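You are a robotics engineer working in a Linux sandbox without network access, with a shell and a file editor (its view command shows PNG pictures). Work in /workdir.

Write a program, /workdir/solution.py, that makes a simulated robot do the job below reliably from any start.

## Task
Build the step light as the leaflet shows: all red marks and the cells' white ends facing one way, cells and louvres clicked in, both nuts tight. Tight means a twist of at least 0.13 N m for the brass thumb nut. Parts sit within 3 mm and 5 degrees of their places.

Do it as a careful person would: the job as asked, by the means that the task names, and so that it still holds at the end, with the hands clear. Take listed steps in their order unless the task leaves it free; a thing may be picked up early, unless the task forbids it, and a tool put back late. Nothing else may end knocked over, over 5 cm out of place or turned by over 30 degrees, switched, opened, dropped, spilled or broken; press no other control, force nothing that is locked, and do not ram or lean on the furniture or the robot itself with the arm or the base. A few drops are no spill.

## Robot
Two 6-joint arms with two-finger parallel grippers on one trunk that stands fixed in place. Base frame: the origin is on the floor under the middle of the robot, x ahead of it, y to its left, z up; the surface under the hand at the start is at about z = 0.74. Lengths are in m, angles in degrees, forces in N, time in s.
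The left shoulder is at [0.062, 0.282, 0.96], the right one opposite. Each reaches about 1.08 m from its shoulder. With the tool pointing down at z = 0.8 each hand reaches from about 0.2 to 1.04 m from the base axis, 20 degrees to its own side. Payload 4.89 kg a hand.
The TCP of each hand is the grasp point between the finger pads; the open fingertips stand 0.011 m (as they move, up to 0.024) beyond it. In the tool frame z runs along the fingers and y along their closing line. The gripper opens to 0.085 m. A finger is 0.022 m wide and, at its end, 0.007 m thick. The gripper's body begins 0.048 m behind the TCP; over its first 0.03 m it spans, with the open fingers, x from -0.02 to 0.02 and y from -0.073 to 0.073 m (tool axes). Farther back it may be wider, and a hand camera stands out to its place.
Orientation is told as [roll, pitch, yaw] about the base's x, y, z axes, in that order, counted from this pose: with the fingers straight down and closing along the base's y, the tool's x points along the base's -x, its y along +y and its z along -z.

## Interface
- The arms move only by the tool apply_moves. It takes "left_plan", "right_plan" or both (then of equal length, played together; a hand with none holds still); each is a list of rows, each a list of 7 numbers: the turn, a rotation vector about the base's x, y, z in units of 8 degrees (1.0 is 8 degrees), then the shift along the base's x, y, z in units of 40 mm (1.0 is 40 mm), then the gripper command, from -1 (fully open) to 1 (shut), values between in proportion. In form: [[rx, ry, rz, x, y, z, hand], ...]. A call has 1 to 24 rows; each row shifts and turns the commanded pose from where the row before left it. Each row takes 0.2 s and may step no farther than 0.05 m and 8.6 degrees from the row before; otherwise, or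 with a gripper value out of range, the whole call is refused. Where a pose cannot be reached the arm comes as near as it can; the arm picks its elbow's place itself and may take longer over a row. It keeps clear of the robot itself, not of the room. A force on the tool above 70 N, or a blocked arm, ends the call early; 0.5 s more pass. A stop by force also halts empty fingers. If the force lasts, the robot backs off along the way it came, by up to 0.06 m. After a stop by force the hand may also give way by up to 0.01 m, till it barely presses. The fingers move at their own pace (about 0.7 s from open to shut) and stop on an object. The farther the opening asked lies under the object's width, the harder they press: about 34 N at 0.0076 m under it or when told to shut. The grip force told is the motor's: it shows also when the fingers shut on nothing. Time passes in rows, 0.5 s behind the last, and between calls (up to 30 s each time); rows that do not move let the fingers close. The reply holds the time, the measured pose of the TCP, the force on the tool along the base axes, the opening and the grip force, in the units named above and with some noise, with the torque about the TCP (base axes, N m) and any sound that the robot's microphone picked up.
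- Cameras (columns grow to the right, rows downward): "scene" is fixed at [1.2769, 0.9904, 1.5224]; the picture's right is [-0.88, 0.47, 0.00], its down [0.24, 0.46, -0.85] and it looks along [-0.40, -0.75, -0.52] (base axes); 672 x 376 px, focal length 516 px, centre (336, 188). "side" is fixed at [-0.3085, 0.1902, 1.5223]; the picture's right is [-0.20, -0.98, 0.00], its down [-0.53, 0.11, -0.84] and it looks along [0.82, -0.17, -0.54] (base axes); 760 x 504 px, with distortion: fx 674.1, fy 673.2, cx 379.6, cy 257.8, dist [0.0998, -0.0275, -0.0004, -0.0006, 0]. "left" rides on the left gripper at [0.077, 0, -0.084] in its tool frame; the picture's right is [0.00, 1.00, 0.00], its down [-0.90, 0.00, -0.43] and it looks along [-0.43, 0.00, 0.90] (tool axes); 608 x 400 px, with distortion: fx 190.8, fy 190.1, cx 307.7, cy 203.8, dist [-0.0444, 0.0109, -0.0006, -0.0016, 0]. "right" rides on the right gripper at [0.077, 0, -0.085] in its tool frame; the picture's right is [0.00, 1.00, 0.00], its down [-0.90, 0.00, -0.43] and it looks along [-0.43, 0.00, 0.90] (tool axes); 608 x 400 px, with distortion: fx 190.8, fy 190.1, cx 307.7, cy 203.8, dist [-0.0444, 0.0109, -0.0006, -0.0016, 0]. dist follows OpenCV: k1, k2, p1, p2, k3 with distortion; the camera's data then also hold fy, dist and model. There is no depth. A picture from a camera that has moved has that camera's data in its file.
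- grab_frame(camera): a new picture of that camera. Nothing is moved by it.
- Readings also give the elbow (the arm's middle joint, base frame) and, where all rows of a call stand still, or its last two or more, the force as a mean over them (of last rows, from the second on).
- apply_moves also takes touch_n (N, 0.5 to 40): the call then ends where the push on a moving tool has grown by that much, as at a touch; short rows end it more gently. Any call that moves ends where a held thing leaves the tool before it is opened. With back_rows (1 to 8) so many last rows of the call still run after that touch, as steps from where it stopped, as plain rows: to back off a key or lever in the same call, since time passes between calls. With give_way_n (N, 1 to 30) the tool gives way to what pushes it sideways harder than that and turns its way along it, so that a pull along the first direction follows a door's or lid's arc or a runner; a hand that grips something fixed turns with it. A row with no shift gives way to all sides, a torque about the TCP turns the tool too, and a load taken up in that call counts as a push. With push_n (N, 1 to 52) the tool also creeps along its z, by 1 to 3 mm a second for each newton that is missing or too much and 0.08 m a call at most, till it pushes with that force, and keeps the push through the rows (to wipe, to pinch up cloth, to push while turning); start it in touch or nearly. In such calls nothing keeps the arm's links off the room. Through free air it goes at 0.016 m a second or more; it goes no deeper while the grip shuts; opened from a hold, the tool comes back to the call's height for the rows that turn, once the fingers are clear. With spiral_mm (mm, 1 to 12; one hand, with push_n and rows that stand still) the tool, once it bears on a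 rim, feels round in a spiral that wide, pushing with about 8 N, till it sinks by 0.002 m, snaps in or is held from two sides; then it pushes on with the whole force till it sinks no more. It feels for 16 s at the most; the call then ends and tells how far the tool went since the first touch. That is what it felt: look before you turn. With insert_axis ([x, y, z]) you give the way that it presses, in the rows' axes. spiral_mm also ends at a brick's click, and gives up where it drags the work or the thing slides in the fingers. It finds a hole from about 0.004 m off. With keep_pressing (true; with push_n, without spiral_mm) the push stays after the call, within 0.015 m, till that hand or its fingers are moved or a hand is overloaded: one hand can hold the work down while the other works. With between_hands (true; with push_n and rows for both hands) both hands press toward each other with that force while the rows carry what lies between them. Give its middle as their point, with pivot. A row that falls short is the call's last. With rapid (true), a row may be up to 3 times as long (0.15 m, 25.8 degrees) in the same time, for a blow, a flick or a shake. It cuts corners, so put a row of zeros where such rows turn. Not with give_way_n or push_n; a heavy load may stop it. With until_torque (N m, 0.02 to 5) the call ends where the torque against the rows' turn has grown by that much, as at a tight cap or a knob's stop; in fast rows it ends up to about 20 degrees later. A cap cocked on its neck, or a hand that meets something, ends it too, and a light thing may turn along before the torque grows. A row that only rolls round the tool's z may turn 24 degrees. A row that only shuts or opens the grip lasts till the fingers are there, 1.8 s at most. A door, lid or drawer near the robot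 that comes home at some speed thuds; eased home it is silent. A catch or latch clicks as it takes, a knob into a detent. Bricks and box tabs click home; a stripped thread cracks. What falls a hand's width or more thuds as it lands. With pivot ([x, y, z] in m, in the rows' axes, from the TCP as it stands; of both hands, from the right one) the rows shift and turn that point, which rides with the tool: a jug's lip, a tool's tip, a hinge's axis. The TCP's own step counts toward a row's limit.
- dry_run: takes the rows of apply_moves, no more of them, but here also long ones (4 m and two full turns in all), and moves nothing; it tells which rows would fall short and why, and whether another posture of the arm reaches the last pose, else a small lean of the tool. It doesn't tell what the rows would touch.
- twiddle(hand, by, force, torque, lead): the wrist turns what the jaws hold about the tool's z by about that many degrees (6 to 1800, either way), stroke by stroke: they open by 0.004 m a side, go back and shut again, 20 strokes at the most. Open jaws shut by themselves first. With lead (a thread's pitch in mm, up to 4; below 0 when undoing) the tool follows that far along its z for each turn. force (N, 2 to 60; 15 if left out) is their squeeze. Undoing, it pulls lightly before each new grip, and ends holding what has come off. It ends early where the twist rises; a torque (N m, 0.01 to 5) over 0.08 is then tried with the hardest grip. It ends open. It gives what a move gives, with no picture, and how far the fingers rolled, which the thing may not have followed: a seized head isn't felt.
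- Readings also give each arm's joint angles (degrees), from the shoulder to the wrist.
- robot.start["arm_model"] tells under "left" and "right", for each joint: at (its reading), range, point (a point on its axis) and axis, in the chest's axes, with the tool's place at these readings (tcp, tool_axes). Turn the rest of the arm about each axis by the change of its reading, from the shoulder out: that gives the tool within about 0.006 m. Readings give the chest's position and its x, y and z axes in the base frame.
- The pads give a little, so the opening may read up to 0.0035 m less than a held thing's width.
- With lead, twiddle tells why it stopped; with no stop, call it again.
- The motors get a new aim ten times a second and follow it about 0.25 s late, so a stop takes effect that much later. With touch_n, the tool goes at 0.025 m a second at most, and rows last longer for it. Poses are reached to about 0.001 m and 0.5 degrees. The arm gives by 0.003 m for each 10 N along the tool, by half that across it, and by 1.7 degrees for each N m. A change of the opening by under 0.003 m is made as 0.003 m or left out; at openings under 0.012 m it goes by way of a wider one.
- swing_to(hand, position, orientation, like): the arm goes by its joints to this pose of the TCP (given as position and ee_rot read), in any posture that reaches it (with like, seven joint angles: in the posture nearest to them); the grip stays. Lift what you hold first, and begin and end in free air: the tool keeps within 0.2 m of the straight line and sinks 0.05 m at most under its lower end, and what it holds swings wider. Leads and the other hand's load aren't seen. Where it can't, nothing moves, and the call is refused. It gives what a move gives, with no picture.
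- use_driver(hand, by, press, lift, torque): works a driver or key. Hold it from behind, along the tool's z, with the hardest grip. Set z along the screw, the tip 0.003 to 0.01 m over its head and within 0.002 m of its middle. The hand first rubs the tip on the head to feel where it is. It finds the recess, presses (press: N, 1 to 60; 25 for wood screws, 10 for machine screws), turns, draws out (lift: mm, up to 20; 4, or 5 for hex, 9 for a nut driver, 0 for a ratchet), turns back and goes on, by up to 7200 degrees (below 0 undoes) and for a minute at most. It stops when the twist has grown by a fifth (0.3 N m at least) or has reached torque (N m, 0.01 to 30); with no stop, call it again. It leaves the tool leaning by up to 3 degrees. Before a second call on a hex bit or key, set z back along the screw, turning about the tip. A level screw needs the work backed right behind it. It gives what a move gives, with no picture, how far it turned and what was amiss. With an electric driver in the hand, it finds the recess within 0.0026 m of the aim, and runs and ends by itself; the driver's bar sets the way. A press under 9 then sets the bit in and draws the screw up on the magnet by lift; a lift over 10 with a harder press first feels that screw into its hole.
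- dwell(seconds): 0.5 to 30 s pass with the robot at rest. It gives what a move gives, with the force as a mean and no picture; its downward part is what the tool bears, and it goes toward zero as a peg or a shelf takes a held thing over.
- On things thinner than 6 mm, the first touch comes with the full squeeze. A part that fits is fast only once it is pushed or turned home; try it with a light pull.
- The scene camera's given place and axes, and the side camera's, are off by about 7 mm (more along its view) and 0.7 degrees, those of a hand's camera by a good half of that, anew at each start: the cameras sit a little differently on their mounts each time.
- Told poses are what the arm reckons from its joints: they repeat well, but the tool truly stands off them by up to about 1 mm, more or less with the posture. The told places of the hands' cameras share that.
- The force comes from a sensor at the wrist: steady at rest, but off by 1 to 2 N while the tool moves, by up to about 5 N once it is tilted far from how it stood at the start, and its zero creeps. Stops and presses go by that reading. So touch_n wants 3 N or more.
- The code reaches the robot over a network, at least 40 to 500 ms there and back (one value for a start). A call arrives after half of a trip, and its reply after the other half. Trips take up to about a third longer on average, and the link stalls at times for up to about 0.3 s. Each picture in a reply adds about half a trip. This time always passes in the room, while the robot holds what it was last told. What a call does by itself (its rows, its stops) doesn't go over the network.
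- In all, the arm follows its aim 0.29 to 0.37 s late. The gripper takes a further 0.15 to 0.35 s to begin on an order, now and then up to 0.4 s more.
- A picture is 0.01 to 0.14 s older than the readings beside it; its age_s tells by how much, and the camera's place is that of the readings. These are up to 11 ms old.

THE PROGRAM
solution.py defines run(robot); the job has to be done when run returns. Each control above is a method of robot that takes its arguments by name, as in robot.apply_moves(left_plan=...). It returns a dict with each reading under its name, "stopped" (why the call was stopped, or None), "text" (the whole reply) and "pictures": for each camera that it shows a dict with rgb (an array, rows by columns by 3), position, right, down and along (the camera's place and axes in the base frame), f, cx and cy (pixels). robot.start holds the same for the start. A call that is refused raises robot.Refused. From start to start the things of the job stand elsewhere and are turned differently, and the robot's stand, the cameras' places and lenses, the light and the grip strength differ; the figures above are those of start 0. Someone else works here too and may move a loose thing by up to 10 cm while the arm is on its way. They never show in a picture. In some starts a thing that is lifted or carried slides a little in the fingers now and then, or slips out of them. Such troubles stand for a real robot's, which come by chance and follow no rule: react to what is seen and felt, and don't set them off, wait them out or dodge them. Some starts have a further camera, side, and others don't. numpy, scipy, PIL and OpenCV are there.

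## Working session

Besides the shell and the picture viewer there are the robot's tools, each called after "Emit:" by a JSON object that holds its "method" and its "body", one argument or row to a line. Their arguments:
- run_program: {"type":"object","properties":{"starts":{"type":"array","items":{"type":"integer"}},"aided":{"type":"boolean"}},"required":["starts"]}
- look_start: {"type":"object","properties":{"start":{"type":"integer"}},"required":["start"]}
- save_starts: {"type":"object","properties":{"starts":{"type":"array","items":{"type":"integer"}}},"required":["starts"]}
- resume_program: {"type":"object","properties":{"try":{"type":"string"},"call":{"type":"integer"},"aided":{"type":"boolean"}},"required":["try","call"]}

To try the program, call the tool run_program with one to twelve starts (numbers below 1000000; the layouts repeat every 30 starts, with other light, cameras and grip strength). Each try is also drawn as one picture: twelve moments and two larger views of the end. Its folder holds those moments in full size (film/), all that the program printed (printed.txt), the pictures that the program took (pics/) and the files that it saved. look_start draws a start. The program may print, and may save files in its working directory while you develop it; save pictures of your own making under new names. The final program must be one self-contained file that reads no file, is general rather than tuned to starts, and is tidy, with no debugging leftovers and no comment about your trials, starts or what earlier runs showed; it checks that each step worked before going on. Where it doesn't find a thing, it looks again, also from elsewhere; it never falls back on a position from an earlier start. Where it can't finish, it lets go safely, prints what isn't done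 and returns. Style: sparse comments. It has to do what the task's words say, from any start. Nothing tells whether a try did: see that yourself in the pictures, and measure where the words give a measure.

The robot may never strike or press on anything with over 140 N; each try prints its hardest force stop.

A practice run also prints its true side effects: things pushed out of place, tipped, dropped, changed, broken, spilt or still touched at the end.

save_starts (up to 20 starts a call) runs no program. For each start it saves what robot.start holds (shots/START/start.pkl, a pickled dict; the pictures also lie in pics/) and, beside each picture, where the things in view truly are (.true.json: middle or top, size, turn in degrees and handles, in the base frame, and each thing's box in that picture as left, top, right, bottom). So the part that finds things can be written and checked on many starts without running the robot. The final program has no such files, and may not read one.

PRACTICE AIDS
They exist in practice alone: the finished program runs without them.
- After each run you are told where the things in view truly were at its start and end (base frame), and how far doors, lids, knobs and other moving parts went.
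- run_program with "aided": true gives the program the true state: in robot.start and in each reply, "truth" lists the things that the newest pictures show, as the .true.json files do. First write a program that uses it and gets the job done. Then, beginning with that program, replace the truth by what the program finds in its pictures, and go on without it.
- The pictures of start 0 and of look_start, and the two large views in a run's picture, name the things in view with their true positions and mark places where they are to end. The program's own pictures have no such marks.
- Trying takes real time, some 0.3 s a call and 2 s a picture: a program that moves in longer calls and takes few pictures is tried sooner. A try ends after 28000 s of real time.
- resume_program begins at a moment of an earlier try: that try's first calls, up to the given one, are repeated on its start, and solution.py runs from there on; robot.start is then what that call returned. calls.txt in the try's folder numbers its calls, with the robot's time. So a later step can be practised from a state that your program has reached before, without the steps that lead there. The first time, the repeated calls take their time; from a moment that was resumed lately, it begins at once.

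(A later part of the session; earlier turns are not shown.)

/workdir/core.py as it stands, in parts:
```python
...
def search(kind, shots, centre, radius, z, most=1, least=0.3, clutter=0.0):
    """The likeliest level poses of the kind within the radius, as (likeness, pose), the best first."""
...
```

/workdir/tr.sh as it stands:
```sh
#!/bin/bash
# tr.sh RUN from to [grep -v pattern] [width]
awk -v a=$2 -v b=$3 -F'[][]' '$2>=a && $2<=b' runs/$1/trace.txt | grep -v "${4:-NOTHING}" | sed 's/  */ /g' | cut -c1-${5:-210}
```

```bash
cd /workdir && cp -r src tmp/src_018 && python3 stats.py 018 900; grep -n "CHECK_NEIGH\|lens" runs/018_start74/trace.txt | sed 's/  */ /g' | cut -c1-230 | head -70
```

```text
018_start72 t=167.8 the cell has slipped out of the fingers; trying ag | cel INJ <72:cell has slipped out of fingers>
018_start73 t=1408.2 The step light is built. | celx3 boa ref slide INJ <178:lens has slipped out of fingers> <192:fingers did not get lens> len cov lou relay lou relay lou relay lou nut!10x2 nutx2
018_start74 t=1026.7 Not done: lens, cover, louvre, louvre, louvre, lou | INJ <52:cell has slipped out of fingers> celx3 boa slide INJ <160:reflector has slipped out of fingers> ref relay slidex2 <186:lens cannot be brought within reach> <207:lens cannot be found> <228:lens cannot be found> <249:lens cannot be found> <270:lens cannot be found> <291:lens cannot be found> <312:lens cannot be found> <333:lens cannot be found> <354:lens cannot be found> <375:lens cannot be found> <396:lens cannot be found> <417:lens cannot be found> <438:lens cannot be found> <459:lens cannot be found>
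018_start75 t=1702.9 Not done: cover, louvre, louvre, louvre, louvre, n | cel INJ <72:cell has slipped out of fingers> cel cel!3 cel INJ <144:board has slipped out of fingers> <160:fingers did not get board> <176:fingers did not get board> relay slide <194:board lies otherwise than expected> boa slide <227:reflector is not where it was> INJ <242:reflector has slipped out of fingers> ref slide len INJ <314:cover has slipped out of fingers> <352:cover has slid in fingers> <362:cover is not where it was> cov!25 cov!26x3 cov!25 <444:cover does not go in> <455:cover is not where it was> <491:cover has slid in fingers> <501:cover is not where it was> <547:cover has slid in fingers> <557:cover is not where it was> cov!25x5 <645:cover does not go in> <654:cover is not where it was> cov!25x5 <740:cover does not go in> <749:cover is not where it was> <785:cover cannot be found>
018_start76 t=548.3 Not done: lens, cover, louvre, louvre, louvre, lou | celx3 INJ <129:board has slipped out of fingers> boa INJ <166:reflector has slipped out of fingers> ref relay slidex2 <194:lens cannot be brought within reach> relay slidex2 <198:lens cannot be brought within reach> relay slidex2 <203:lens cannot be brought within reach> slide relay slide <211:lens cannot be brought within reach> relay slidex2 <216:lens cannot be brought within reach> relay slidex2 <220:lens cannot be brought within reach> relay slidex2 <224:lens cannot be brought within reach> relay slidex2 <228:lens cannot be brought within reach> relay slidex2 <232:lens cannot be brought within reach> relay slidex2 <236:lens cannot be brought within reach> relay slidex2 <240:lens cannot be brought within reach> relay slidex2 <244:lens cannot be brought within reach> relay slidex2 <248:lens cannot be brought within reach> relay slidex2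 <252:lens cannot be brought within reach>
018_start77 t=1890.4 Not done: louvre, nut, nut | celx2 INJ <97:cell has slipped out of fingers> cel INJ <135:board has slipped out of fingers> boa INJ <172:reflector has slipped out of fingers> ref len <228:cover is no longer under hand> INJ <243:cover has slipped out of fingers> cov!6 cov lou INJ <313:louvre has slipped out of fingers> lou!4 <340:louvre has slid in fingers> loux2 relay INJ <417:louvre has slipped out of fingers> relay slidex2 <452:louvre cannot be brought within reach> relay slidex2 <486:louvre cannot be brought within reach> <520:louvre cannot be found> <554:louvre cannot be found> relay slidex2 <588:louvre cannot be brought within reach> relay slidex2 <622:louvre cannot be brought within reach> relay slidex2 <656:louvre cannot be brought within reach> <690:louvre cannot be found> <724:louvre cannot be found> <758:louvre cannot be found> relay slidex2 <792:louvre cannot be brought within reach> relay slidex2 <826:lou
018_start78 t=1394.3 The step light is built. | celx2 INJ <88:cell has slipped out of fingers> relay cel INJ <144:board has slipped out of fingers> relay <159:fingers did not get board> relay slide <168:board lies otherwise than expected> relay slide <170:board lies otherwise than expected> relay slide <179:board is not where it was> relay slide boa ref INJ <246:lens has slipped out of fingers> len cov INJ <304:louvre has slipped out of fingers> <315:louvre is no longer under hand> loux2 INJ <383:louvre has slipped out of fingers> loux2 nutx2
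018_start79 t=1228.3 The step light is built. | cel INJ <72:cell has slipped out of fingers> cel relay INJ <110:cell has slipped out of fingers> cel boa ref slide len INJ <219:cover has slipped out of fingers> cov loux4 <352:nut is no longer under hand> nut INJ <396:nut has slipped out of fingers> nut
018_start80 t=1621.0 Not done: louvre, nut, nut | INJ <52:cell has slipped out of fingers> celx2 relay cel INJ <148:board has slipped out of fingers> boa ref slide INJ <213:lens has slipped out of fingers> len INJ <255:cover has slipped out of fingers> lou INJ <295:louvre has slipped out of fingers> loux2 relay INJ <356:louvre has slipped out of fingers> relay slidex2 <362:louvre cannot be brought within reach> <396:louvre cannot be found> <426:louvre cannot be found> <462:louvre cannot be found> <492:louvre cannot be found> <522:louvre cannot be found> <552:louvre cannot be found> <582:louvre cannot be found> <616:louvre cannot be found> <646:louvre cannot be found> <680:louvre cannot be found> <714:louvre cannot be found> <748:louvre cannot be found>
018_start81 t=107.6  | 
018_start82 t=1436.1 The step light is built. | INJ <46:cell has slipped out of fingers> <65:cell has slid in fingers> <84:cell has slid in fingers> <103:cell has slid in fingers> <119:fingers did not get cell> cel <155:cell has slipped out of fingers> cel relay INJ <192:cell has slipped out of fingers> cel boa INJ <253:reflector has slipped out of fingers> ref relay len cov loux3 INJ <421:louvre has slipped out of fingers> lou nut <488:nut has slipped out of fingers> nut
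018_start83 t=1913.0 Not done: louvre, nut, nut | cel cel!3x2 cel!2x2 cel!1 <146:cell does not go in> celx2 INJ <206:board has slipped out of fingers> boa ref relay len INJ <302:cover has slipped out of fingers> INJ <318:louvre has slipped out of fingers> lou INJ <384:louvre has slipped out of fingers> loux2 <445:louvre is not where it was> relay slidex2 <450:louvre cannot be brought within reach> relay slidex2 <479:louvre cannot be brought within reach> relay slidex2 <507:louvre cannot be brought within reach> relay slidex2 <529:louvre cannot be brought within reach> relay slidex2 <561:louvre cannot be brought within reach> relay slidex2 <583:louvre cannot be brought within reach> relay slidex2 <605:louvre cannot be brought within reach> relay slidex2 <627:louvre cannot be brought within reach> relay slidex2 <649:louvre cannot be brought within reach> <685:louvre cannot be found> <721:louvre cannot be found> relay slidex2 <744:louvre c
61:[42] DISCOVER lens 1
62:[42] discover -> lens[1069.52 228.22 750. 59.99 0. 0. ]
107:[57] CHECK_NEIGHBOURS cell[719.49 56.24 740. -82.46 -0. -0. ] 
301:[165] CHECK_NEIGHBOURS reflector[959.57 285.89 753.25 54.69 -0. 0. ] 
302:[165] fit 74 lens [47, 48] [1071.52 227.59 750.89 60.22 2.83 4.16] d [ 0.07 -1.17 0.36 5.01 -0.39 0.17] sup 1.00 n 266 err [0.2 0.39 0.3 ]
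303:[165] fit 75 lens [47, 48] [1071.52 227.59 750.89 60.21 2.82 4.14] d [ 0.46 -2.05 0.89 5. -0.38 0.22] sup 1.00 n 266 err [0.2 0.39 0.3 ]
346:[186] FILL lens@0
347:[186] RELAY lens[1071.52 227.59 750.89 60.22 2.83 4.16] 
349:[186] SLIDE lens[1071.52 227.59 750.89 60.22 2.83 4.16] 
351:[186] SLIDE lens[1071.52 227.59 750.89 60.22 2.83 4.16] 
353:[186] TROUBLE in fill the lens cannot be brought within reach
354:[186] FILL lens@0
355:[186] FIND_AGAIN lens[1071.52 227.59 750.89 60.22 2.83 4.16]
377:[207] TROUBLE in find_again the lens cannot be found
378:[207] TROUBLE in fill the lens cannot be found
379:[207] FILL lens@0
380:[207] FIND_AGAIN lens[1071.52 227.59 750.89 60.22 2.83 4.16]
402:[228] TROUBLE in find_again the lens cannot be found
403:[228] TROUBLE in fill the lens cannot be found
404:[228] FILL lens@0
405:[228] FIND_AGAIN lens[1071.52 227.59 750.89 60.22 2.83 4.16]
427:[249] TROUBLE in find_again the lens cannot be found
428:[249] TROUBLE in fill the lens cannot be found
429:[249] FILL lens@0
430:[249] FIND_AGAIN lens[1071.52 227.59 750.89 60.22 2.83 4.16]
452:[270] TROUBLE in find_again the lens cannot be found
453:[270] TROUBLE in fill the lens cannot be found
454:[270] FILL lens@0
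455:[270] FIND_AGAIN lens[1071.52 227.59 750.89 60.22 2.83 4.16]
477:[291] TROUBLE in find_again the lens cannot be found
478:[291] TROUBLE in fill the lens cannot be found
479:[291] FILL lens@0
480:[291] FIND_AGAIN lens[1071.52 227.59 750.89 60.22 2.83 4.16]
502:[312] TROUBLE in find_again the lens cannot be found
503:[312] TROUBLE in fill the lens cannot be found
504:[312] FILL lens@0
505:[312] FIND_AGAIN lens[1071.52 227.59 750.89 60.22 2.83 4.16]
527:[333] TROUBLE in find_again the lens cannot be found
528:[333] TROUBLE in fill the lens cannot be found
529:[333] FILL lens@0
530:[333] FIND_AGAIN lens[1071.52 227.59 750.89 60.22 2.83 4.16]
552:[354] TROUBLE in find_again the lens cannot be found
553:[354] TROUBLE in fill the lens cannot be found
554:[354] FILL lens@0
555:[354] FIND_AGAIN lens[1071.52 227.59 750.89 60.22 2.83 4.16]
577:[375] TROUBLE in find_again the lens cannot be found
578:[375] TROUBLE in fill the lens cannot be found
579:[375] FILL lens@0
580:[375] FIND_AGAIN lens[1071.52 227.59 750.89 60.22 2.83 4.16]
602:[396] TROUBLE in find_again the lens cannot be found
603:[396] TROUBLE in fill the lens cannot be found
604:[396] FILL lens@0
605:[396] FIND_AGAIN lens[1071.52 227.59 750.89 60.22 2.83 4.16]
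627:[417] TROUBLE in find_again the lens cannot be found
628:[417] TROUBLE in fill the lens cannot be found
629:[417] FILL lens@0
630:[417] FIND_AGAIN lens[1071.52 227.59 750.89 60.22 2.83 4.16]
652:[438] TROUBLE in find_again the lens cannot be found
653:[438] TROUBLE in fill the lens cannot be found
654:[438] FILL lens@0
655:[438] FIND_AGAIN lens[1071.52 227.59 750.89 60.22 2.83 4.16]
677:[459] TROUBLE in find_again the lens cannot be found
678:[459] TROUBLE in fill the lens cannot be found
```

```bash
cd /workdir && ./tr.sh 018_start74 186 207 NOTHING 170; ./tr.sh 018_start83 78 90 "fit\|frame" 260; ./tr.sh 018_start83 143 166 "frame" 240
```

```text
[186] frame left # 54
[186] fit 85 reflector [54] [759.69 192.44 767.3 -36.18 0.19 0.26] d [-0.08 0.36 0. -0. 0.32 0.06] sup 1.00 n 140 err [0.13 0.04 0.04]
[186] seated True
[186] fit 86 rim [54] [759.79 191.79 740. -36.29 0. 0. ] d [ 0.39 -0.11 -0. -0. -0. -0.04] sup 0.98 n 146 err [0.09 0.05 0.04]
[186] fit 87 reflector [54] [759.64 192.48 767.3 -36.18 0. 0. ] d [-0.53 0.47 -0. -0. 0. 0.11] sup 1.00 n 140 err [0.12 0.04 0.04]
[186] doubt 0.15
[186] play [-0.53 0.47 0.11]
[186] FILL lens@0
[186] RELAY lens[1071.52 227.59 750.89 60.22 2.83 4.16] 
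[186] relay -> False
[186] SLIDE lens[1071.52 227.59 750.89 60.22 2.83 4.16] 
[186] slide -> False
[186] SLIDE lens[1071.52 227.59 750.89 60.22 2.83 4.16] 
[186] slide -> False
[186] TROUBLE in fill the lens cannot be brought within reach
[186] FILL lens@0
[186] FIND_AGAIN lens[1071.52 227.59 750.89 60.22 2.83 4.16]
[187] apply l 11 t=409.7 [926.9 221.5 930. ] [-0.2, -0.1, -93.5] F [-0.49, 0.04, 0.88] M [-0.03, -0.05, 0.02] w 85.2 0.0 
[188] frame left # 55
[189] apply l 22 t=415.7 [ 340.3 470.5 1099.3] [0.4, -0.2, 0.2] F [-0.13, 0.02, 0.37] M [0.04, 0.09, 0.01] w 85.2 0.0 
[190] apply r 12 t=419.1 [ 519.3 -230.2 1059.9] [-0.1, 0.0, -0.1] F [0.27, 0.62, 0.14] M [-0.02, -0.01, 0.01] w 85.2 0.0 
[191] frame right # 56
[192] apply r 10 t=422.7 [ 740.2 -230.4 1060. ] [-0.1, 0.0, -0.1] F [-0.11, 0.4, 0.23] M [-0.08, -0.09, 0.0] w 85.2 0.0 
[193] frame right # 57
[194] apply r 7 t=425.6 [ 850.6 -229.6 1060.1] [0.0, -14.9, 0.1] F [0.02, 0.61, -0.29] M [-0.13, -0.11, -0.04] w 85.2 0.1 
[195] frame right # 58
[196] apply r 19 t=431.2 [ 340.2 -469.7 1099.9] [0.2, -0.1, 0.1] F [-0.45, 0.43, -0.06] M [-0.1, 0.06, 0.0] w 85.2 0.2 
[197] apply l 12 t=434.7 [ 520.5 230.2 1059.5] [-0.2, 0.1, -0.2] F [-0.07, 0.07, 0.3] M [-0.05, -0.03, 0.0] w 85.2 0.0 
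[198] frame left # 59
[199] apply l 10 t=438.2 [ 740.1 230.1 1060.9] [-0.3, 0.1, -0.2] F [0.21, 0.2, 0.53] M [-0.03, -0.02, 0.01] w 85.2 0.0 
[200] frame left # 60
[201] apply l 7 t=441.2 [ 850. 230.2 1059.5] [0.2, -15.2, 0.2] F [0.2, 0.3, 0.88] M [-0.03, -0.01, 0.0] w 85.2 0.0 
[202] frame left # 61
[203] apply l 15 t=446.2 [937.5 275.7 930.1] [0.1, -0.2, 86.8] F [-0.14, -0.19, 0.67] M [0.06, -0.04, 0.01] w 85.2 0.0 
[204] frame left # 62
[205] apply l 24 t=452.6 [927.7 223.6 929.8] [0.1, 0.2, -82.4] F [0.0, 0.4, 0.6] M [-0.04, 0.02, 0.01] w 85.2 0.1 
[206] apply l 4 t=454.7 [927.8 220.3 929.9] [0.1, 0.1, -93.3] F [0.06, 0.45, 0.53] M [-0.06, 0.01, 0.0] w 85.2 0.0 
[207] frame left # 63
[207] TROUBLE in find_again the lens cannot be found
[207] TROUBLE in fill the lens cannot be found
[207] FILL lens@0
[207] FIND_AGAIN lens[1071.52 227.59 750.89 60.22 2.83 4.16]
[78] apply r 7 t=180.7 [746.1 45.3 838.7] [-0.1, 0.4, 41.7] F [0.84, -0.51, -0.26] M [0.05, 0.13, 0.0] w 14.0 30.3 
[79] apply r 7 t=183.6 [746.6 45.7 839.2] [0.0, 0.3, 41.7] F [0.47, -0.44, -0.75] M [0.02, 0.07, 0.0] w 14.0 29.8 
[79] trimmed [ -0.48 -0.26 -63.99 0. -0. -0.07]
[80] apply r 10 {'touch_n': 8} t=186.8 [746.7 45. 793.7] [0.0, 0.3, 41.7] F [0.9, 0.8, -0.4] M [-0.13, 0.13, 0.01] w 14.0 30.2 
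[81] apply r 14 {'touch_n': 8} t=189.4 [746.4 45.1 788.5] [0.0, 0.3, 41.7] F [0.6, -0.2, -0.2] M [0.01, 0.09, -0.01] w 14.0 29.1 stopped in row 8 (right hand): 
[82] apply r 2 t=191.0 [746.5 45.1 788.7] [0.0, 0.3, 41.7] F [0.6, -0.21, -0.34] M [-0.01, 0.1, -0.01] w 14.0 29.4 
[83] apply r 8 {'touch_n': 20} t=194.2 [746.7 45.2 778.1] [-0.1, 0.2, 41.7] F [-5.0, -3.3, 16.7] M [-0.09, 0.21, 0.01] w 14.0 30.0 
[84] apply r 2 t=195.7 [746.7 45.2 778.1] [0.0, 0.3, 41.7] F [0.2, -0.2, 0.3] M [-0.02, 0.04, 0.0] w 14.0 29.8 
[85] apply r 6 {'touch_n': 32} t=198.1 [746.8 45.3 778. ] [-0.1, 0.4, 41.7] F [-4.9, -3.3, 23.0] M [-0.18, 0.32, -0.01] w 14.0 29.9 
[86] apply r 2 t=199.6 [746.8 45.3 778. ] [0.0, 0.5, 41.7] F [0.9, 0.3, 1.0] M [-0.09, 0.11, 0.01] w 14.0 29.6 
[86] lower -> False [ 0.68 -0.17 2.79 -0. 0.2 0.07]
[87] apply r 2 t=201.3 [746.8 45.3 778. ] [0.0, 0.4, 41.7] F [0.6, -0.4, 0.7] M [-0.01, 0.11, 0.01] w 14.0 29.8 
[88] apply r 9 t=205.3 [785.9 0.6 839. ] [0.0, 0.3, 41.7] F [0.18, -0.37, -0.57] M [0.0, -0.01, 0.0] w 14.0 30.4 
[90] apply r 7 t=208.6 [705.9 89.5 839.7] [0.0, 0.3, 41.7] F [0.25, -0.54, -0.84] M [0.13, 0.04, 0.0] w 14.0 29.7 
[143] apply r 2 t=327.5 [741. 42.8 776.9] [-0.2, -0.1, 41.6] F [-0.2, 0.2, 0.0] M [-0.06, -0.01, 0.02] w 14.0 29.0 
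[144] apply r 5 {'touch_n': 32} t=329.6 [741.1 42.8 776.7] [-0.3, -0.2, 41.6] F [-4.0, -0.4, 19.4] M [-0.17, 0.2, -0.01] w 14.0 29.1 
[145] apply r 2 t=331.2 [741.1 42.7 776.7] [-0.2, -0.1, 41.6] F [1.8, 2.9, -1.0] M [-0.04, 0.03, -0.01] w 14.0 29.1 
[145] lower -> False [ 0.19 -0.06 1.49 -0.2 -0.4 -0.08]
[146] apply r 2 t=332.8 [741.1 42.7 776.7] [-0.2, -0.1, 41.6] F [1.9, 2.9, -0.8] M [-0.03, 0.03, -0.02] w 14.0 28.9 
[146] TROUBLE in fill the cell does not go in
[147] apply r 2 t=334.4 [741.1 42.7 776.7] [-0.2, -0.1, 41.6] F [1.68, 2.74, -0.89] M [-0.01, 0.01, 0.0] w 14.0 29.2 
[147] SET_DOWN right [ 729.59 -166.75 746. -148.36 0. -0. ]
[148] apply r 13 t=338.1 [ 728.5 -167.6 839.3] [0.1, 0.8, 31.9] F [1.15, -0.34, -1.01] M [-0.02, 0.17, 0.01] w 14.0 29.4 
[149] apply r 13 {'touch_n': 5} t=342.5 [ 729.3 -167.5 781.8] [0.0, 0.3, 31.4] F [1.1, 0.1, -0.5] M [-0.03, 0.14, 0.01] w 14.0 29.2 
[150] apply r 7 {'touch_n': 5} t=345.2 [ 729.7 -167.6 774.4] [0.0, 0.3, 31.4] F [0.0, 0.3, 0.3] M [-0.04, 0.0, 0.02] w 14.0 28.9 stopped in row 7 (right hand): 
[151] apply r 2 t=346.7 [ 729.6 -167.6 774.4] [0.0, 0.3, 31.4] F [-0.11, 0.18, 0.09] M [-0.04, -0.02, 0.03] w 14.0 28.7 
[152] apply r 2 t=348.6 [ 729.6 -167.6 774.5] [0.0, 0.2, 31.4] F [0.72, -0.2, -0.95] M [0.0, 0.15, 0.01] w 23.7 0.0 
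[153] apply r 7 t=351.2 [ 729.4 -167.7 835.8] [0.0, 0.2, 31.4] F [0.16, -0.27, -0.54] M [0.04, -0.01, -0.01] w 23.7 0.0 
[153] FILL cell@0
[153] PICK cell[ 729.82 -167.27 746. -148.53 0. 0. ] right cost 0.5 hold [ 0. 0. 26.75 180. 0. 0. ]
[154] apply r 3 t=353.0 [ 729.9 -166.7 841.8] [0.0, 0.2, 31.4] F [0.27, -0.66, -0.65] M [0.1, 0.0, -0.01] w 29.5 0.1 
[155] fit 36 cell [35] [ 728.78 -167.29 746. -148.05 0. -0. ] d [ 1.4 -0.88 -0. 0. 0. -0.64] sup 0.87 n 104 err [0.12 0.07 0.3 ]
[156] apply r 3 t=355.7 [ 729.5 -167.9 835.6] [-0.1, -0.5, 31.9] F [-0.2, -0.1, -0.42] M [-0.02, -0.07, 0.0] w 29.5 0.1 
[157] apply r 10 {'touch_n': 6} t=358.8 [ 728.3 -167.5 792.2] [0.0, 0.2, 31.9] F [0.9, 0.3, -0.3] M [-0.06, 0.1, 0.01] w 29.5 0.2 
[158] fit 37 cell [36] [ 728.6 -167.75 746. -148.35 0. -0. ] d [ 0.4 0.29 -0. -0. 0. -0.29] sup 0.80 n 103 err [0.11 0.06 0.25]
[158] fit 38 cell [35, 36] [ 728.66 -167.55 746. -148.11 0. -0. ] d [-0.16 -0.14 -0. 0. 0. 0.24] sup 0.83 n 207 err [0.08 0.05 0.2 ]
[159] apply r 7 {'touch_n': 6} t=362.8 [ 728.7 -167. 773.1] [0.3, -0.2, 31.9] F [0.9, 0.0, -0.3] M [-0.01, 0.1, -0.01] w 29.5 0.0 
[160] apply r 2 t=364.9 [ 728.7 -167. 773.3] [0.3, -0.2, 31.9] F [0.93, 0.09, -0.01] M [0.01, 0.1, 0.0] w 14.0 30.8 
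[161] apply r 12 t=368.5 [780.8 -1.2 840. ] [0.1, -0.5, 41.7] F [0.6, -0.26, -0.6] M [0.07, 0.08, 0.01] w 14.0 30.0 
[163] apply r 7 t=372.1 [701.5 87.5 838.9] [0.2, 0.2, 41.7] F [0.47, -0.6, -0.78] M [0.15, -0.01, 0.01] w 14.0 30.4 
[164] fit 39 cell [37] [ 780.86 -0.86 812.7 -138.26 0.2 -0.09] d [-0.49 -0.17 -0. 0. -0. 0.03] sup 0.89 n 47 err [0.11 0.11 0.29]
[164] fit 40 cell [38] [ 701.34 87.63 811.6 -138.27 -0.13 0.4 ] d [-0.47 -0.13 -0. 0. -0. 0.03] sup 0.80 n 47 err [0.12 0.11 0.29]
[164] fit 41 rim [37, 38] [ 739.57 41.32 740. -138.26 -0. 0. ] d [ 2.22 0.24 0. 0. -0. -0. ] sup 1.00 n 110 err [0.09 0.06 0.07]
[164] doubt 0.16
[164] LOWER right [738.85 41.02 775.3 41.71 0.13 -0.15] cell@0
[165] apply r 5 t=375.2 [738.1 41. 839.4] [0.0, -0.5, 41.7] F [-0.18, -0.13, -0.5] M [-0.01, -0.08, 0.01] w 14.0 30.3 
[166] apply r 7 t=377.8 [739.1 41.1 840.2] [-0.2, 0.1, 41.7] F [0.32, -0.48, -0.68] M [0.06, 0.01, 0.02] w 14.0 30.5 
```

```bash
cd /workdir && ./tr.sh 018_start83 56 104 "frame" 330 | cut -c1-330 | grep -v "t=.*\] F \[[-0-9., ]*\] M \[[-0-9., ]*\] w [0-9.]* [0-9.]* $" ; grep -c "" runs/018_start83/calls.txt; sed -n 81,86p runs/018_start83/calls.txt | cut -c1-400
```

```text
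[56] trimmed [ 0.27 -0.56 -64.5 -0. -0.4 -0.15]
[58] apply r 13 {'touch_n': 8} t=131.3 [787.9 81.5 778.1] [0.0, 0.3, 41.7] F [0.0, 0.1, -2.6] M [-0.07, -0.08, 0.01] w 14.0 34.6 stopped in row 13 (right hand): 
[60] apply r 5 {'touch_n': 20} t=134.6 [788.1 81.6 774.9] [-0.1, 0.2, 41.7] F [-3.6, -2.7, 8.3] M [0.03, -0.01, 0.02] w 14.0 35.2 heard: snap
[61] lower -> True [ 0.11 -0.15 0. -0.1 0.2 0.15]
[64] shows green 0.96
[64] seated True
[64] FILL cell@0
[64] PICK cell[ 730.96 -165.34 746. -150.83 0. 0. ] right cost 0.5 hold [ 0. 0. 26.75 180. 0. 0. ]
[66] fit 18 cell [23] [ 729.75 -166.62 746. -148.31 -0. 0. ] d [ 0.88 0.09 -0. -0. -0. -0.87] sup 0.89 n 104 err [0.12 0.07 0.3 ]
[69] fit 19 cell [24] [ 729.5 -166.88 746. -148.36 0. -0. ] d [ 0.35 0.08 -0. -0. 0. -0.06] sup 0.84 n 103 err [0.11 0.06 0.22]
[69] fit 20 cell [23, 24] [ 729.59 -166.75 746. -148.36 0. -0. ] d [-0.14 -0.06 -0. 0. 0. 0. ] sup 0.86 n 207 err [0.08 0.05 0.18]
[75] fit 21 cell [25] [ 784.77 -0.77 812.5 -138.68 -0.23 0.34] d [ 0.06 -0.19 -0. 0. -0. 0.07] sup 0.89 n 47 err [0.11 0.1 0.28]
[75] fit 22 cell [26] [ 705.28 89.27 812.29 -138.25 0.1 0. ] d [ 0.04 -0.14 -0.01 0. -0.01 0.03] sup 0.84 n 47 err [0.12 0.11 0.29]
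[75] fit 23 rim [25, 26] [ 745.74 44.78 740. -138.34 -0. 0. ] d [-0.55 -0.29 -0. 0. -0. 0.04] sup 1.00 n 108 err [0.09 0.06 0.07]
[75] doubt 0.16
[75] LOWER right [746.17 44.97 775.21 41.63 -0.2 0.22] cell@0
[79] trimmed [ -0.48 -0.26 -63.99 0. -0. -0.07]
[81] apply r 14 {'touch_n': 8} t=189.4 [746.4 45.1 788.5] [0.0, 0.3, 41.7] F [0.6, -0.2, -0.2] M [0.01, 0.09, -0.01] w 14.0 29.1 stopped in row 8 (right hand): 
[86] lower -> False [ 0.68 -0.17 2.79 -0. 0.2 0.07]
[91] fit 24 cell [27] [ 785.78 0.69 811.79 -138.31 0.01 0.06] d [-0.42 0.02 -0. -0. 0. -0.02] sup 0.63 n 47 err [0.14 0.13 0.37]
[91] fit 25 cell [28] [ 705.87 89.69 812.49 -138.23 -0.02 0.06] d [-0.56 -0.01 -0. 0. 0. 0.04] sup 0.64 n 47 err [0.14 0.14 0.37]
[91] fit 26 rim [27, 28] [ 745.88 44.82 740. -138.28 -0. 0. ] d [-0.12 0.07 -0. 0. -0. 0.06] sup 1.00 n 109 err [0.08 0.06 0.07]
[91] doubt 0.16
[91] LOWER right [745.88 44.62 775.21 41.65 -0.2 0.22] cell@0
[92] trimmed [ 0.14 -0.2 -63.59 -0. -0. -0.05]
[94] apply r 14 {'touch_n': 8} t=219.1 [746.7 44.6 778.3] [0.0, 0.2, 41.7] F [0.7, 0.4, 1.1] M [0.01, 0.1, 0.01] w 14.0 29.3 stopped in row 14 (right hand): 
[99] lower -> False [ 0.52 -0.63 2.59 -0.3 0.1 0.05]
[104] fit 27 cell [29] [ 785.41 -0.21 812.09 -138.27 -0.43 0.07] d [ 0.04 -0.03 -0. 0. 0. -0.04] sup 0.64 n 47 err [0.13 0.13 0.37]
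[104] fit 28 cell [30] [ 706.38 90.05 811.89 -138.76 0.55 0.02] d [-0.13 -0.01 -0. 0. -0. -0. ] sup 0.64 n 47 err [0.14 0.13 0.37]
[104] fit 29 rim [29, 30] [ 744.71 43.6 740. -138.11 -0. 0. ] d [ 1.69 0.13 0. 0. -0. 0.17] sup 0.93 n 109 err [0.11 0.06 0.07]
[104] doubt 0.17
[104] LOWER right [744.11 43.79 775.21 41.82 -0.2 0.22] cell@0
774
81 189.4 s apply_moves
82 191.0 s apply_moves
83 194.2 s apply_moves
84 195.7 s apply_moves
85 198.1 s apply_moves
86 199.6 s apply_moves
```

```bash
cd /workdir && cat > tmp/cells.py <<'E'
import sys,glob,re,numpy as np
rows=[]
for d in sorted(glob.glob('runs/01[4-8]_start*')):
    try: L=open(d+'/trace.txt').read().split('\n')
    except OSError: continue
    i=0;hy=None
    for i,l in enumerate(L):
        m=re.search(r'fit \d+ (?:rim|housing) \[[^\]]*\] \[([^\]]*)\]',l)
        if m: hy=float(m.group(1).split()[3])
        m=re.search(r'LOWER (\w+) \[([^\]]*)\] cell@(-?\d+)',l)
        if m:
            G=np.array(m.group(2).split(),float); ev=[]
            for k in L[i+1:i+30]:
                mm=re.search(r"touch_n': (\d+)\} t=[\d.]+ \[([^\]]*)\]",k)
                if mm:
                    p=np.array(mm.group(2).split(),float); a=np.radians(hy); dd=p[:2]-G[:2]
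                    ev.append((int(mm.group(1)),p[2]-G[2],dd@[np.cos(a),np.sin(a)],dd@[-np.sin(a),np.cos(a)],'snap' in k))
                mm=re.search(r'lower -> (\w+)',k)
                if mm: rows.append((d[5:],m.group(3),mm.group(1),ev)); break
print(len(rows))
for r in rows:
    ev=r[3]
    if len(ev)>1 and (ev[1][1]>5 or r[2]!='True' or len(ev)>3): print(r[0],r[1],r[2],' '.join(f'{f}:{g:.1f}({x:.1f},{y:.1f}){"S" if s else ""}' for f,g,x,y,s in ev))
ok=np.array([r[3][1][1:4] for r in rows if len(r[3])>1]); print(np.percentile(ok,[0,10,50,90,100],axis=0).round(2))
E
python3 tmp/cells.py
```

```text
91
016_start54 57 True 8:18.8(-0.1,0.1) 8:10.6(-0.7,-0.3) 20:-0.6(-0.4,0.3)S
017_start61 -57 False 8:19.0(-0.0,-0.1) 8:1.5(-0.1,0.1)S
017_start62 57 True 8:18.2(-0.1,0.5) 8:11.7(0.4,1.1) 20:-0.2(0.3,-0.3)S
017_start68 57 True 8:18.5(0.6,-0.4) 8:14.0(-0.6,-0.1) 20:-0.0(-0.5,-0.2)S
018_start75 0 True 8:19.2(-0.2,0.2) 8:5.9(-0.3,0.2) 20:1.4(0.1,-0.3)S
018_start75 57 False 8:18.8(-0.1,-0.0) 8:1.3(0.1,0.1)S
018_start83 0 False 8:18.5(-0.4,0.3) 8:13.3(-0.3,0.1) 20:2.9(-0.5,0.2) 32:2.8(-0.7,0.2)
018_start83 0 False 8:18.9(-0.3,-0.6) 8:3.1(-0.6,0.6) 20:3.0(-0.6,0.6) 32:2.9(-0.5,0.6)
018_start83 0 False 8:18.7(-0.5,0.7) 8:2.5(-0.9,0.1) 20:2.4(-1.0,0.1) 32:2.3(-0.9,-0.1)
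018_start83 0 False 8:19.1(-0.6,0.7) 8:2.1(-0.1,-0.7) 20:2.0(-0.2,-0.6) 32:1.9(-0.3,-0.7)
018_start83 0 False 8:19.3(-0.4,0.3) 8:1.7(-0.6,0.0) 20:1.6(-0.6,0.0) 32:1.5(-0.3,-0.0)
[[-1.2  -0.93 -0.71]
 [ 0.   -0.5  -0.34]
 [ 1.7  -0.03  0.08]
 [ 3.    0.39  0.45]
 [13.98  0.9   1.08]]
```

```bash
cd /workdir && for r in 017_start61 018_start75; do grep -B7 -A1 "lower -> False" runs/$r/trace.txt | head -10 | sed 's/  */ /g' | cut -c1-260; done; grep -h "LOWER.*cell" runs/018_start75/trace.txt | head -5
```

```text
[52] apply r 5 t=117.0 [729.9 112.9 839. ] [-0.3, 0.0, -100.9] F [0.01, 0.3, -0.26] M [-0.06, 0.14, -0.02] w 13.9 29.3 
[53] apply r 7 t=119.5 [730.3 113.2 839.3] [0.3, 0.1, -100.9] F [0.29, -0.29, -0.24] M [-0.04, 0.03, -0.01] w 13.9 29.4 
[54] apply r 7 t=121.9 [730.3 113.1 839. ] [-0.1, 0.0, -100.9] F [-0.2, -0.32, 0.06] M [0.04, -0.05, 0.0] w 13.9 29.4 
[54] trimmed [ -0.05 0.1 -64.09 0.1 -0. -0.11]
[55] apply r 11 {'touch_n': 8} t=125.2 [730.4 113.1 793.9] [-0.1, 0.0, -100.9] F [0.3, -0.2, -0.1] M [0.02, 0.05, 0.01] w 13.9 29.4 
[56] apply r 14 {'touch_n': 8} t=128.8 [730.2 113.1 776.4] [-0.1, 0.0, -100.9] F [-0.3, 0.7, -4.5] M [-0.06, -0.04, -0.02] w 13.9 29.5 heard: snap | stopped in row 14 (right hand): 
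[57] apply r 2 t=130.3 [730.4 113.2 777.5] [-0.1, -0.1, -100.8] F [-0.33, 0.29, -4.14] M [-0.08, -0.02, 0.02] w 13.9 29.8 
[57] lower -> False [-0.06 0.09 2.59 -0.1 -0.1 0.21]
[58] apply r 2 t=131.7 [730.5 113.2 778.5] [-0.1, -0.1, -100.8] F [-0.5, 0.5, -4.0] M [-0.07, -0.04, 0.02] w 13.9 29.5 
--
[117] apply r 6 t=248.3 [727.4 164.4 838.7] [-0.1, -0.1, 61.1] F [0.34, -0.74, 0.07] M [0.06, 0.05, 0.03] w 14.0 26.8 
[118] apply r 7 t=251.1 [728.7 165.4 839. ] [0.0, -0.1, 61.1] F [-0.41, -0.95, 0.2] M [0.17, -0.07, 0.02] w 14.0 26.6 
[119] apply r 7 t=253.6 [728. 164.7 838.6] [0.0, -0.3, 61.1] F [0.67, -1.28, 0.46] M [0.17, 0.06, 0.03] w 14.0 26.6 
[119] trimmed [ 0.01 0.02 -63.7 -0. 0.2 -0.18]
[120] apply r 10 {'touch_n': 8} t=256.6 [728.1 164.9 793.7] [0.0, -0.3, 61.1] F [-0.6, -0.9, 0.2] M [0.12, -0.08, 0.04] w 14.0 26.5 
[121] apply r 14 {'touch_n': 8} t=260.2 [728.1 165.2 776.2] [0.1, -0.4, 61.1] F [0.3, -1.0, -4.0] M [0.27, 0.01, 0.04] w 14.0 26.6 heard: snap | stopped in row 14 (right hand): 
[122] apply r 2 t=261.7 [728. 165.1 777.7] [0.0, -0.3, 61.1] F [-0.23, -2.0, -3.65] M [0.18, 0.04, 0.02] w 14.0 26.7 
[122] lower -> False [ 0.01 0.17 2.79 0. -0.2 0.18]
[123] apply r 2 t=263.4 [728.2 165.4 779.6] [-0.2, 0.1, 61.1] F [-0.2, -1.6, -3.1] M [0.24, -0.08, 0.02] w 14.0 26.8 
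--
[53] LOWER right [672.84  65.76 775.3   61.04  -0.09   0.05] cell@-57
[91] LOWER right [700.19 115.43 774.45  60.91   0.    -0.  ] cell@0
[116] LOWER right [728.15 165.01 774.91  60.92   0.09  -0.05] cell@57
[127] LOWER right [729.51 166.16 774.91  60.82   0.09  -0.05] cell@57
```

```bash
cd /workdir && ./tr.sh 018_start77 305 345 "frame" 230 | grep -v "t=.*\] F \[[-0-9., ]*\] M \[[-0-9., ]*\] w [0-9.]* [0-9.]* $" | cut -c1-200; ./tr.sh 018_start77 243 275 "frame" 230 | grep -v "t=.*\] F \[[-0-9., ]*\] M \[[-0-9., ]*\] w [0-9.]* [0-9.]* $" | cut -c1-200
```

```text
[305] shows black 1.00
[305] seated True
[305] FILL louvre@-18
[305] PICK louvre[ 548.06 -122.32 740. -155.64 0. 0. ] left cost 1.5 hold [ 0. 0. 22.17 180. 0. 0. ]
[307] fit 160 louvre [87] [ 548.35 -122.64 740. -154.95 -0. -0. ] d [-0.58 -1.61 -0. 0. 0. 0.29] sup 1.00 n 114 err [0.08 0.08 0.24]
[310] fit 161 louvre [88] [ 548.84 -122.49 740. -155.11 -0. 0. ] d [-0.51 0.07 0. -0. -0. -0.15] sup 1.00 n 114 err [0.06 0.06 0.18]
[310] fit 162 louvre [87, 88] [ 548.7 -122.53 740. -154.99 0. 0. ] d [ 0.15 -0.02 0. -0. 0. 0.12] sup 1.00 n 228 err [0.05 0.05 0.16]
[313] INJECT at row 8
[313] apply l 11 t=684.3 [574. 38.3 832.9] [-0.4, 0.5, 69.8] F [-0.9, -1.0, -0.2] M [0.13, -0.14, 0.01] w 59.6 0.1 left the tool (injected)
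[313] TROUBLE in fill the louvre has slipped out of the fingers
[314] FILL louvre@-18
[314] FIND_AGAIN louvre[ 574.2 38.21 740. -110.3 0. 0. ]
[318] askew [89, 90] 1.00 [724.35 -51.24 740.51 64.23 0.03 -0. ] 1.00 [723.95 -51.12 741.02 64.41 0.01 -0.01] 1.00 [723.87 -51.2 741.11 65.1 -0.01 0.02]
[318] fit 163 louvre [89, 90] [723.62 -51.43 740.11 65.66 -0.04 0.76] d [-0.49 0.57 -0.4 0.67 0.39 1.44] sup 0.93 n 206 err [0.18 0.38 0.25]
[318] fit 164 louvre [89, 90] [723.8 -51.48 740. 65.71 0. 0. ] d [ 0.03 -0.18 0. 0. 0. 0.05] sup 0.94 n 206 err [0.09 0.14 0.24]
[318] fit 165 louvre [89, 90] [723.6 -51.42 740.14 65.67 -0.03 0.76] d [-0.42 0.19 -0.88 0.68 0.36 1.25] sup 0.93 n 206 err [0.18 0.38 0.25]
[318] fit 166 louvre [89, 90] [723.8 -51.48 740. 65.71 0. 0. ] d [ 0.03 -0.2 0. 0. 0. 0.04] sup 0.94 n 206 err [0.09 0.14 0.24]
[318] fit 167 louvre [89, 90] [723.6 -51.42 740.14 65.67 -0.03 0.77] d [-0.31 0.15 -0.97 0.67 0.34 0.57] sup 0.93 n 206 err [0.18 0.38 0.25]
[318] fit 168 louvre [89, 90] [723.8 -51.48 740. 65.71 0. 0. ] d [ 0.03 -0.2 0. 0. 0. 0.04] sup 0.94 n 206 err [0.09 0.14 0.24]
[318] fit 169 louvre [89, 90] [723.56 -51.38 740.2 65.67 0.01 0.74] d [-0.37 -0.92 -2.11 0.52 0.32 0.2 ] sup 0.92 n 206 err [0.18 0.38 0.25]
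[318] fit 170 louvre [89, 90] [723.8 -51.48 740. 65.71 0. 0. ] d [ 0.01 -0.26 0. 0. 0. 0.03] sup 0.94 n 206 err [0.09 0.14 0.24]
[318] fit 171 louvre [89, 90] [566.75 -0.37 746.34 -75.92 -8.85 -12.37] d [ 2.52 1.77 -1.25 9.95 -10.63 -2.3 ] sup 0.77 n 206 err [0.17 0.16 0.23]
[318] fit 172 louvre [89, 90] [586.49 -20.3 739.98 -37.38 2.32 -0.2 ] d [-0.06 0.61 -2.71 2.04 0.27 3.01] sup 0.92 n 184 err [0.26 0.15 0.44]
[318] fit 173 louvre [89, 90] [586.52 -20.52 740. -38.1 0. -0. ] d [ 0.16 -0.16 -0. 0. 0. -0.72] sup 0.90 n 184 err [0.1 0.08 0.26]
[318] fit 174 louvre [89, 90] [662.26 -35.88 810.93 69.14 10.39 18.18] d [-1.35 -1.99 -1.09 1.62 0.9 0.72] sup 0.42 n 144 err [0.27 1.93 0.41]
[318] fit 175 louvre [89, 90] [646.51 182.78 787.23 -86.02 0.6 0.14] d [-0.86 -4.49 3.02 -9.17 0.36 -0.65] sup 0.89 n 228 err [0.18 0.16 0.23]
[318] fit 176 louvre [89, 90] [646.53 182.74 787.23 -86.07 0. 0. ] d [ 0.05 0.01 0. -0. 0. -0.05] sup 0.89 n 228 err [0.06 0.08 0.16]
[318] CHECK_NEIGHBOURS louvre[566.75 -0.37 746.34 -75.92 -8.85 -12.37] 
[318] found louvre[566.75 -0.37 746.34 -75.92 -8.85 -12.37]
[318] PICK louvre[723.22 -50.88 740. 64.85 0. 0. ] left cost 2.3 hold [ 0. 0. 22.17 0. 0. 0. ]
[320] fit 177 louvre [91] [723.19 -50.84 740. 65.52 0. -0. ] d [ 0.1 -0.02 -0. -0. -0. 0.8 ] sup 1.00 n 92 err [0.1 0.08 0.25]
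[323] fit 178 louvre [92] [722.89 -51.1 740. 65.67 0. -0. ] d [-0.36 0.16 -0. 0. 0. 0.15] sup 1.00 n 92 err [0.07 0.06 0.19]
[323] fit 179 louvre [91, 92] [722.98 -50.98 740. 65.63 0. -0. ] d [ 0.15 -0.03 -0. 0. -0. -0.04] sup 1.00 n 184 err [0.06 0.05 0.16]
[330] fit 180 louvre [93] [708.35 132.77 812.19 -85.87 -0.19 -0. ] d [-0.06 0.18 -0. -0. 0. -0.01] sup 0.98 n 48 err [0.09 0.12 0.2 ]
[330] fit 181 louvre [94] [590.09 126.26 813. -85.82 0.3 0.24] d [-2.05 0.36 -0.01 -0. 0. 0.02] sup 0.76 n 46 err [0.11 0.15 0.24]
[330] fit 182 cover [93, 94] [649.67 128.2 757.99 -86.24 -0. -0. ] d [ 0.13 0.31 -0. 0. -0. -0.09] sup 0.87 n 241 err [0.05 0.04 0.03]
[330] doubt 0.09
[330] LOWER left [648.34 145.72 810.59 -86.23 -0.21 -0.01] louvre@-18
[333] trimmed [ -0.03 -0.18 -23.61 -0.3 -0.21 0.07]
[335] apply l 9 {'touch_n': 8} t=733.1 [648. 145.6 814.2] [0.3, 0.0, -86.2] F [-0.5, -0.2, 1.7] M [0.0, -0.12, 0.02] w 54.0 24.2 stopped in row 8 (left hand): 
[335] lower -> False [ 0.11 -0.35 3.61 0.3 0.21 0.03]
[340] fit 183 louvre [95] [709.33 134.81 811.99 -86.3 0.28 0.08] d [-1.93 0.44 -0.01 0. 0. -0.06] sup 0.79 n 54 err [0.11 0.13 0.24]
[340] fit 184 louvre [96] [589.76 127.36 811.89 -85.75 0.25 0.26] d [-1.99 0.36 -0.01 -0. 0. 0.01] sup 0.81 n 46 err [0.11 0.14 0.23]
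[340] TROUBLE in fill the louvre has slid in the fingers
[341] SET_DOWN left [722.98 -50.98 740. 65.63 0. -0. ]
[344] apply l 7 {'touch_n': 5} t=754.0 [723.2 -50.8 765.4] [0.2, -0.6, 65.9] F [-0.7, 0.1, 1.1] M [-0.03, -0.09, 0.01] w 54.0 25.1 stopped in row 7 (left hand): 
[243] INJECT at row 6
[243] apply r 9 t=531.4 [748. 86.6 846.8] [0.0, 0.1, 101.2] F [0.6, 0.3, 0.4] M [-0.07, 0.05, -0.01] w 63.6 0.1 left the tool (injected)
[243] TROUBLE in fill the cover has slipped out of the fingers
[244] FILL cover@0
[244] FIND_AGAIN cover[747.95 85.93 740. -78.7 0. 0. ]
[249] askew [72, 73] 1.00 [765.45 39.42 738.89 -71.36 0.16 0.5 ] 1.00 [763.99 41.22 740.31 -71.94 0.4 0.31] 0.97 [762.11 45.86 749.21 -71.37 2.57 0.9 ]
[249] fit 126 cover [72, 73] [764.78 42.05 738.83 -71.56 -0.18 -0.11] d [-2.71 0.21 -0.07 0.47 -0.51 -0.2 ] sup 0.83 n 446 err [0.08 0.2 0.05]
[249] fit 127 cover [72, 73] [764.53 42.09 740. -71.48 0. -0. ] d [-0.12 -0.22 -0. 0. 0. 0.08] sup 0.85 n 446 err [0.08 0.05 0.04]
[249] fit 128 cover [72, 73] [764.78 42.05 738.83 -71.56 -0.18 -0.12] d [-0.54 1.02 -1.49 0.22 -0.68 0.38] sup 0.83 n 446 err [0.08 0.2 0.05]
[249] fit 129 cover [72, 73] [764.53 42.09 740. -71.48 0. -0. ] d [-0.12 -0.22 -0. 0. 0. 0.08] sup 0.85 n 446 err [0.08 0.05 0.04]
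[249] fit 130 cover [72, 73] [764.78 42.06 738.89 -71.56 -0.16 -0.13] d [ 4.94 1.32 -10.1 0.11 -2.92 -0.18] sup 0.83 n 446 err [0.08 0.2 0.05]
[249] fit 131 cover [72, 73] [764.53 42.09 740. -71.48 0. -0. ] d [-0.11 -0.22 -0. 0. 0. 0.08] sup 0.85 n 446 err [0.08 0.05 0.04]
[249] fit 132 cover [72, 73] [764.78 42.06 738.9 -71.56 -0.16 -0.14] d [ 5.2 1.44 -10.72 0.19 -3.96 -0.62] sup 0.83 n 446 err [0.08 0.2 0.05]
[249] fit 133 cover [72, 73] [764.53 42.09 740. -71.48 0. -0. ] d [-0.11 -0.22 -0. 0. 0. 0.08] sup 0.85 n 446 err [0.08 0.05 0.04]
[249] fit 134 cover [72, 73] [ 659.68 94.86 741.53 -161.39 -1.11 1.85] d [-1.5 10.89 -5.44 -7.77 -0.91 10.27] sup 0.26 n 310 err [0.4 0.47 0.27]
[249] fit 135 cover [72, 73] [802.61 -66.78 737.84 -71.58 0.79 -2.53] d [-0.62 -2.83 -8.46 1. 4.21 -4.25] sup 0.36 n 368 err [1.2 0.5 0.16]
[249] fit 136 cover [72, 73] [801. -67.17 740. -71.53 -0. -0. ] d [-0.13 -1.65 -0. 0. -0. 0.05] sup 0.35 n 366 err [1.49 0.16 0.13]
[249] fit 137 cover [72, 73] [631.76 209.97 739.01 93.89 -2.25 32.28] d [ 3.58 2.36 -10.03 21.9 -0.2 -5.48] sup 0.40 n 266 err [0.95 0.6 0.28]
[249] fit 138 cover [72, 73] [630.61 211.64 740. 93.53 -0. -0. ] d [ 1.74 1.04 0. -0. 0. -0.36] sup 0.23 n 195 err [0.53 0.16 0.11]
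[249] fit 139 cover [72, 73] [657.44 167.1 760.13 144.67 -0.04 -0.56] d [ 0.64 1.03 -2.05 1.29 0.38 -0.48] sup 0.07 n 257 err [0.4 0.63 0.21]
[249] CHECK_NEIGHBOURS cover[764.53 42.09 740. -71.48 0. -0. ] 
[249] found cover[764.53 42.09 740. -71.48 0. -0. ]
[249] PICK cover[764.53 42.09 740. -71.48 0. -0. ] left cost 1.3 hold [ 0. 0. 33.32 0. 0. 0. ]
[253] fit 140 cover [74, 75] [764.88 42.11 739.68 -71.5 0.03 0.37] d [ 0.81 0.36 -1.3 -0.35 0.14 -0.69] sup 0.82 n 398 err [0.05 0.12 0.03]
[253] fit 141 cover [74, 75] [765.01 42.19 740. -71.5 0. 0. ] d [-0.04 0.15 -0. -0. 0. 0. ] sup 0.81 n 398 err [0.05 0.04 0.03]
[253] fit 142 cover [74, 75] [764.88 42.11 739.68 -71.5 0.03 0.36] d [ 0.09 0.33 -0.32 -0.33 0.15 -0.02] sup 0.82 n 398 err [0.05 0.12 0.03]
[253] fit 143 cover [74, 75] [765.01 42.19 740. -71.5 0. 0. ] d [-0.04 0.15 -0. -0. 0. 0. ] sup 0.81 n 398 err [0.05 0.04 0.03]
[256] fit 144 cover [76] [764.68 41.94 740. -71.54 0. 0. ] d [ 0.14 -0.4 0. -0. 0. -0.05] sup 0.77 n 160 err [0.05 0.05 0.04]
[256] fit 145 cover [74, 75, 76] [764.86 42.07 740. -71.5 0. 0. ] d [-0.06 0.22 -0. -0. 0. 0.04] sup 0.78 n 558 err [0.04 0.03 0.03]
[262] fit 146 cover [77] [731.82 134.17 805.99 -85.78 -0.4 -0.13] d [ 0.16 0.16 -5.71 -0.05 -0.3 -0.08] sup 0.76 n 124 err [0.08 0.1 0.05]
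[262] fit 147 cover [78] [565.22 122.03 810.61 -86.2 -0.92 -0.18] d [-0.32 -1.64 -1.7 0.23 -0.83 0.01] sup 0.24 n 130 err [0.5 0.19 0.21]
[262] fit 148 lens [77, 78] [648.85 129.06 777.29 -86.41 -0.01 0. ] d [-0.41 0.22 -0. 0. -0. -0.01] sup 0.77 n 198 err [0.07 0.06 0.06]
[262] doubt 0.14
[262] LOWER left [648.81 129.52 797.2 -86.03 0.09 -0.05] cover@0
[266] trimmed [ -0.03 -0.17 -54.4 -0.05 -0.02 0.17]
[268] apply l 13 {'touch_n': 8} t=590.7 [648.8 129.4 803.1] [0.0, 0.0, -86.2] F [-1.1, 0.1, 0.2] M [-0.14, -0.17, 0.0] w 58.0 26.2 stopped in row 11 (left hand): 
[268] lower -> False [ 0.11 -0.02 5.9 -0.05 -0.08 -0.17]
[273] fit 149 cover [79] [567.4 122.63 807.41 -85.75 -0.37 -0.04] d [ 0.06 0.05 -4.67 -0.02 -0.42 0.02] sup 0.71 n 128 err [0.09 0.12 0.05]
[273] fit 150 cover [80] [731.52 133.71 806.6 -86.29 -0.28 -0.23] d [ 0.06 -0. -4.99 -0.03 -0.32 -0. ] sup 0.78 n 128 err [0.09 0.1 0.04]
[273] fit 151 lens [79, 80] [648.84 128.67 777.29 -86.38 -0. -0. ] d [ 0.39 -0.03 0. 0. 0. 0.04] sup 0.71 n 199 err [0.09 0.06 0.06]
[273] doubt 0.16
[273] LOWER left [648.8 128.94 802.2 -85.99 0.41 -0.06] cover@0
```

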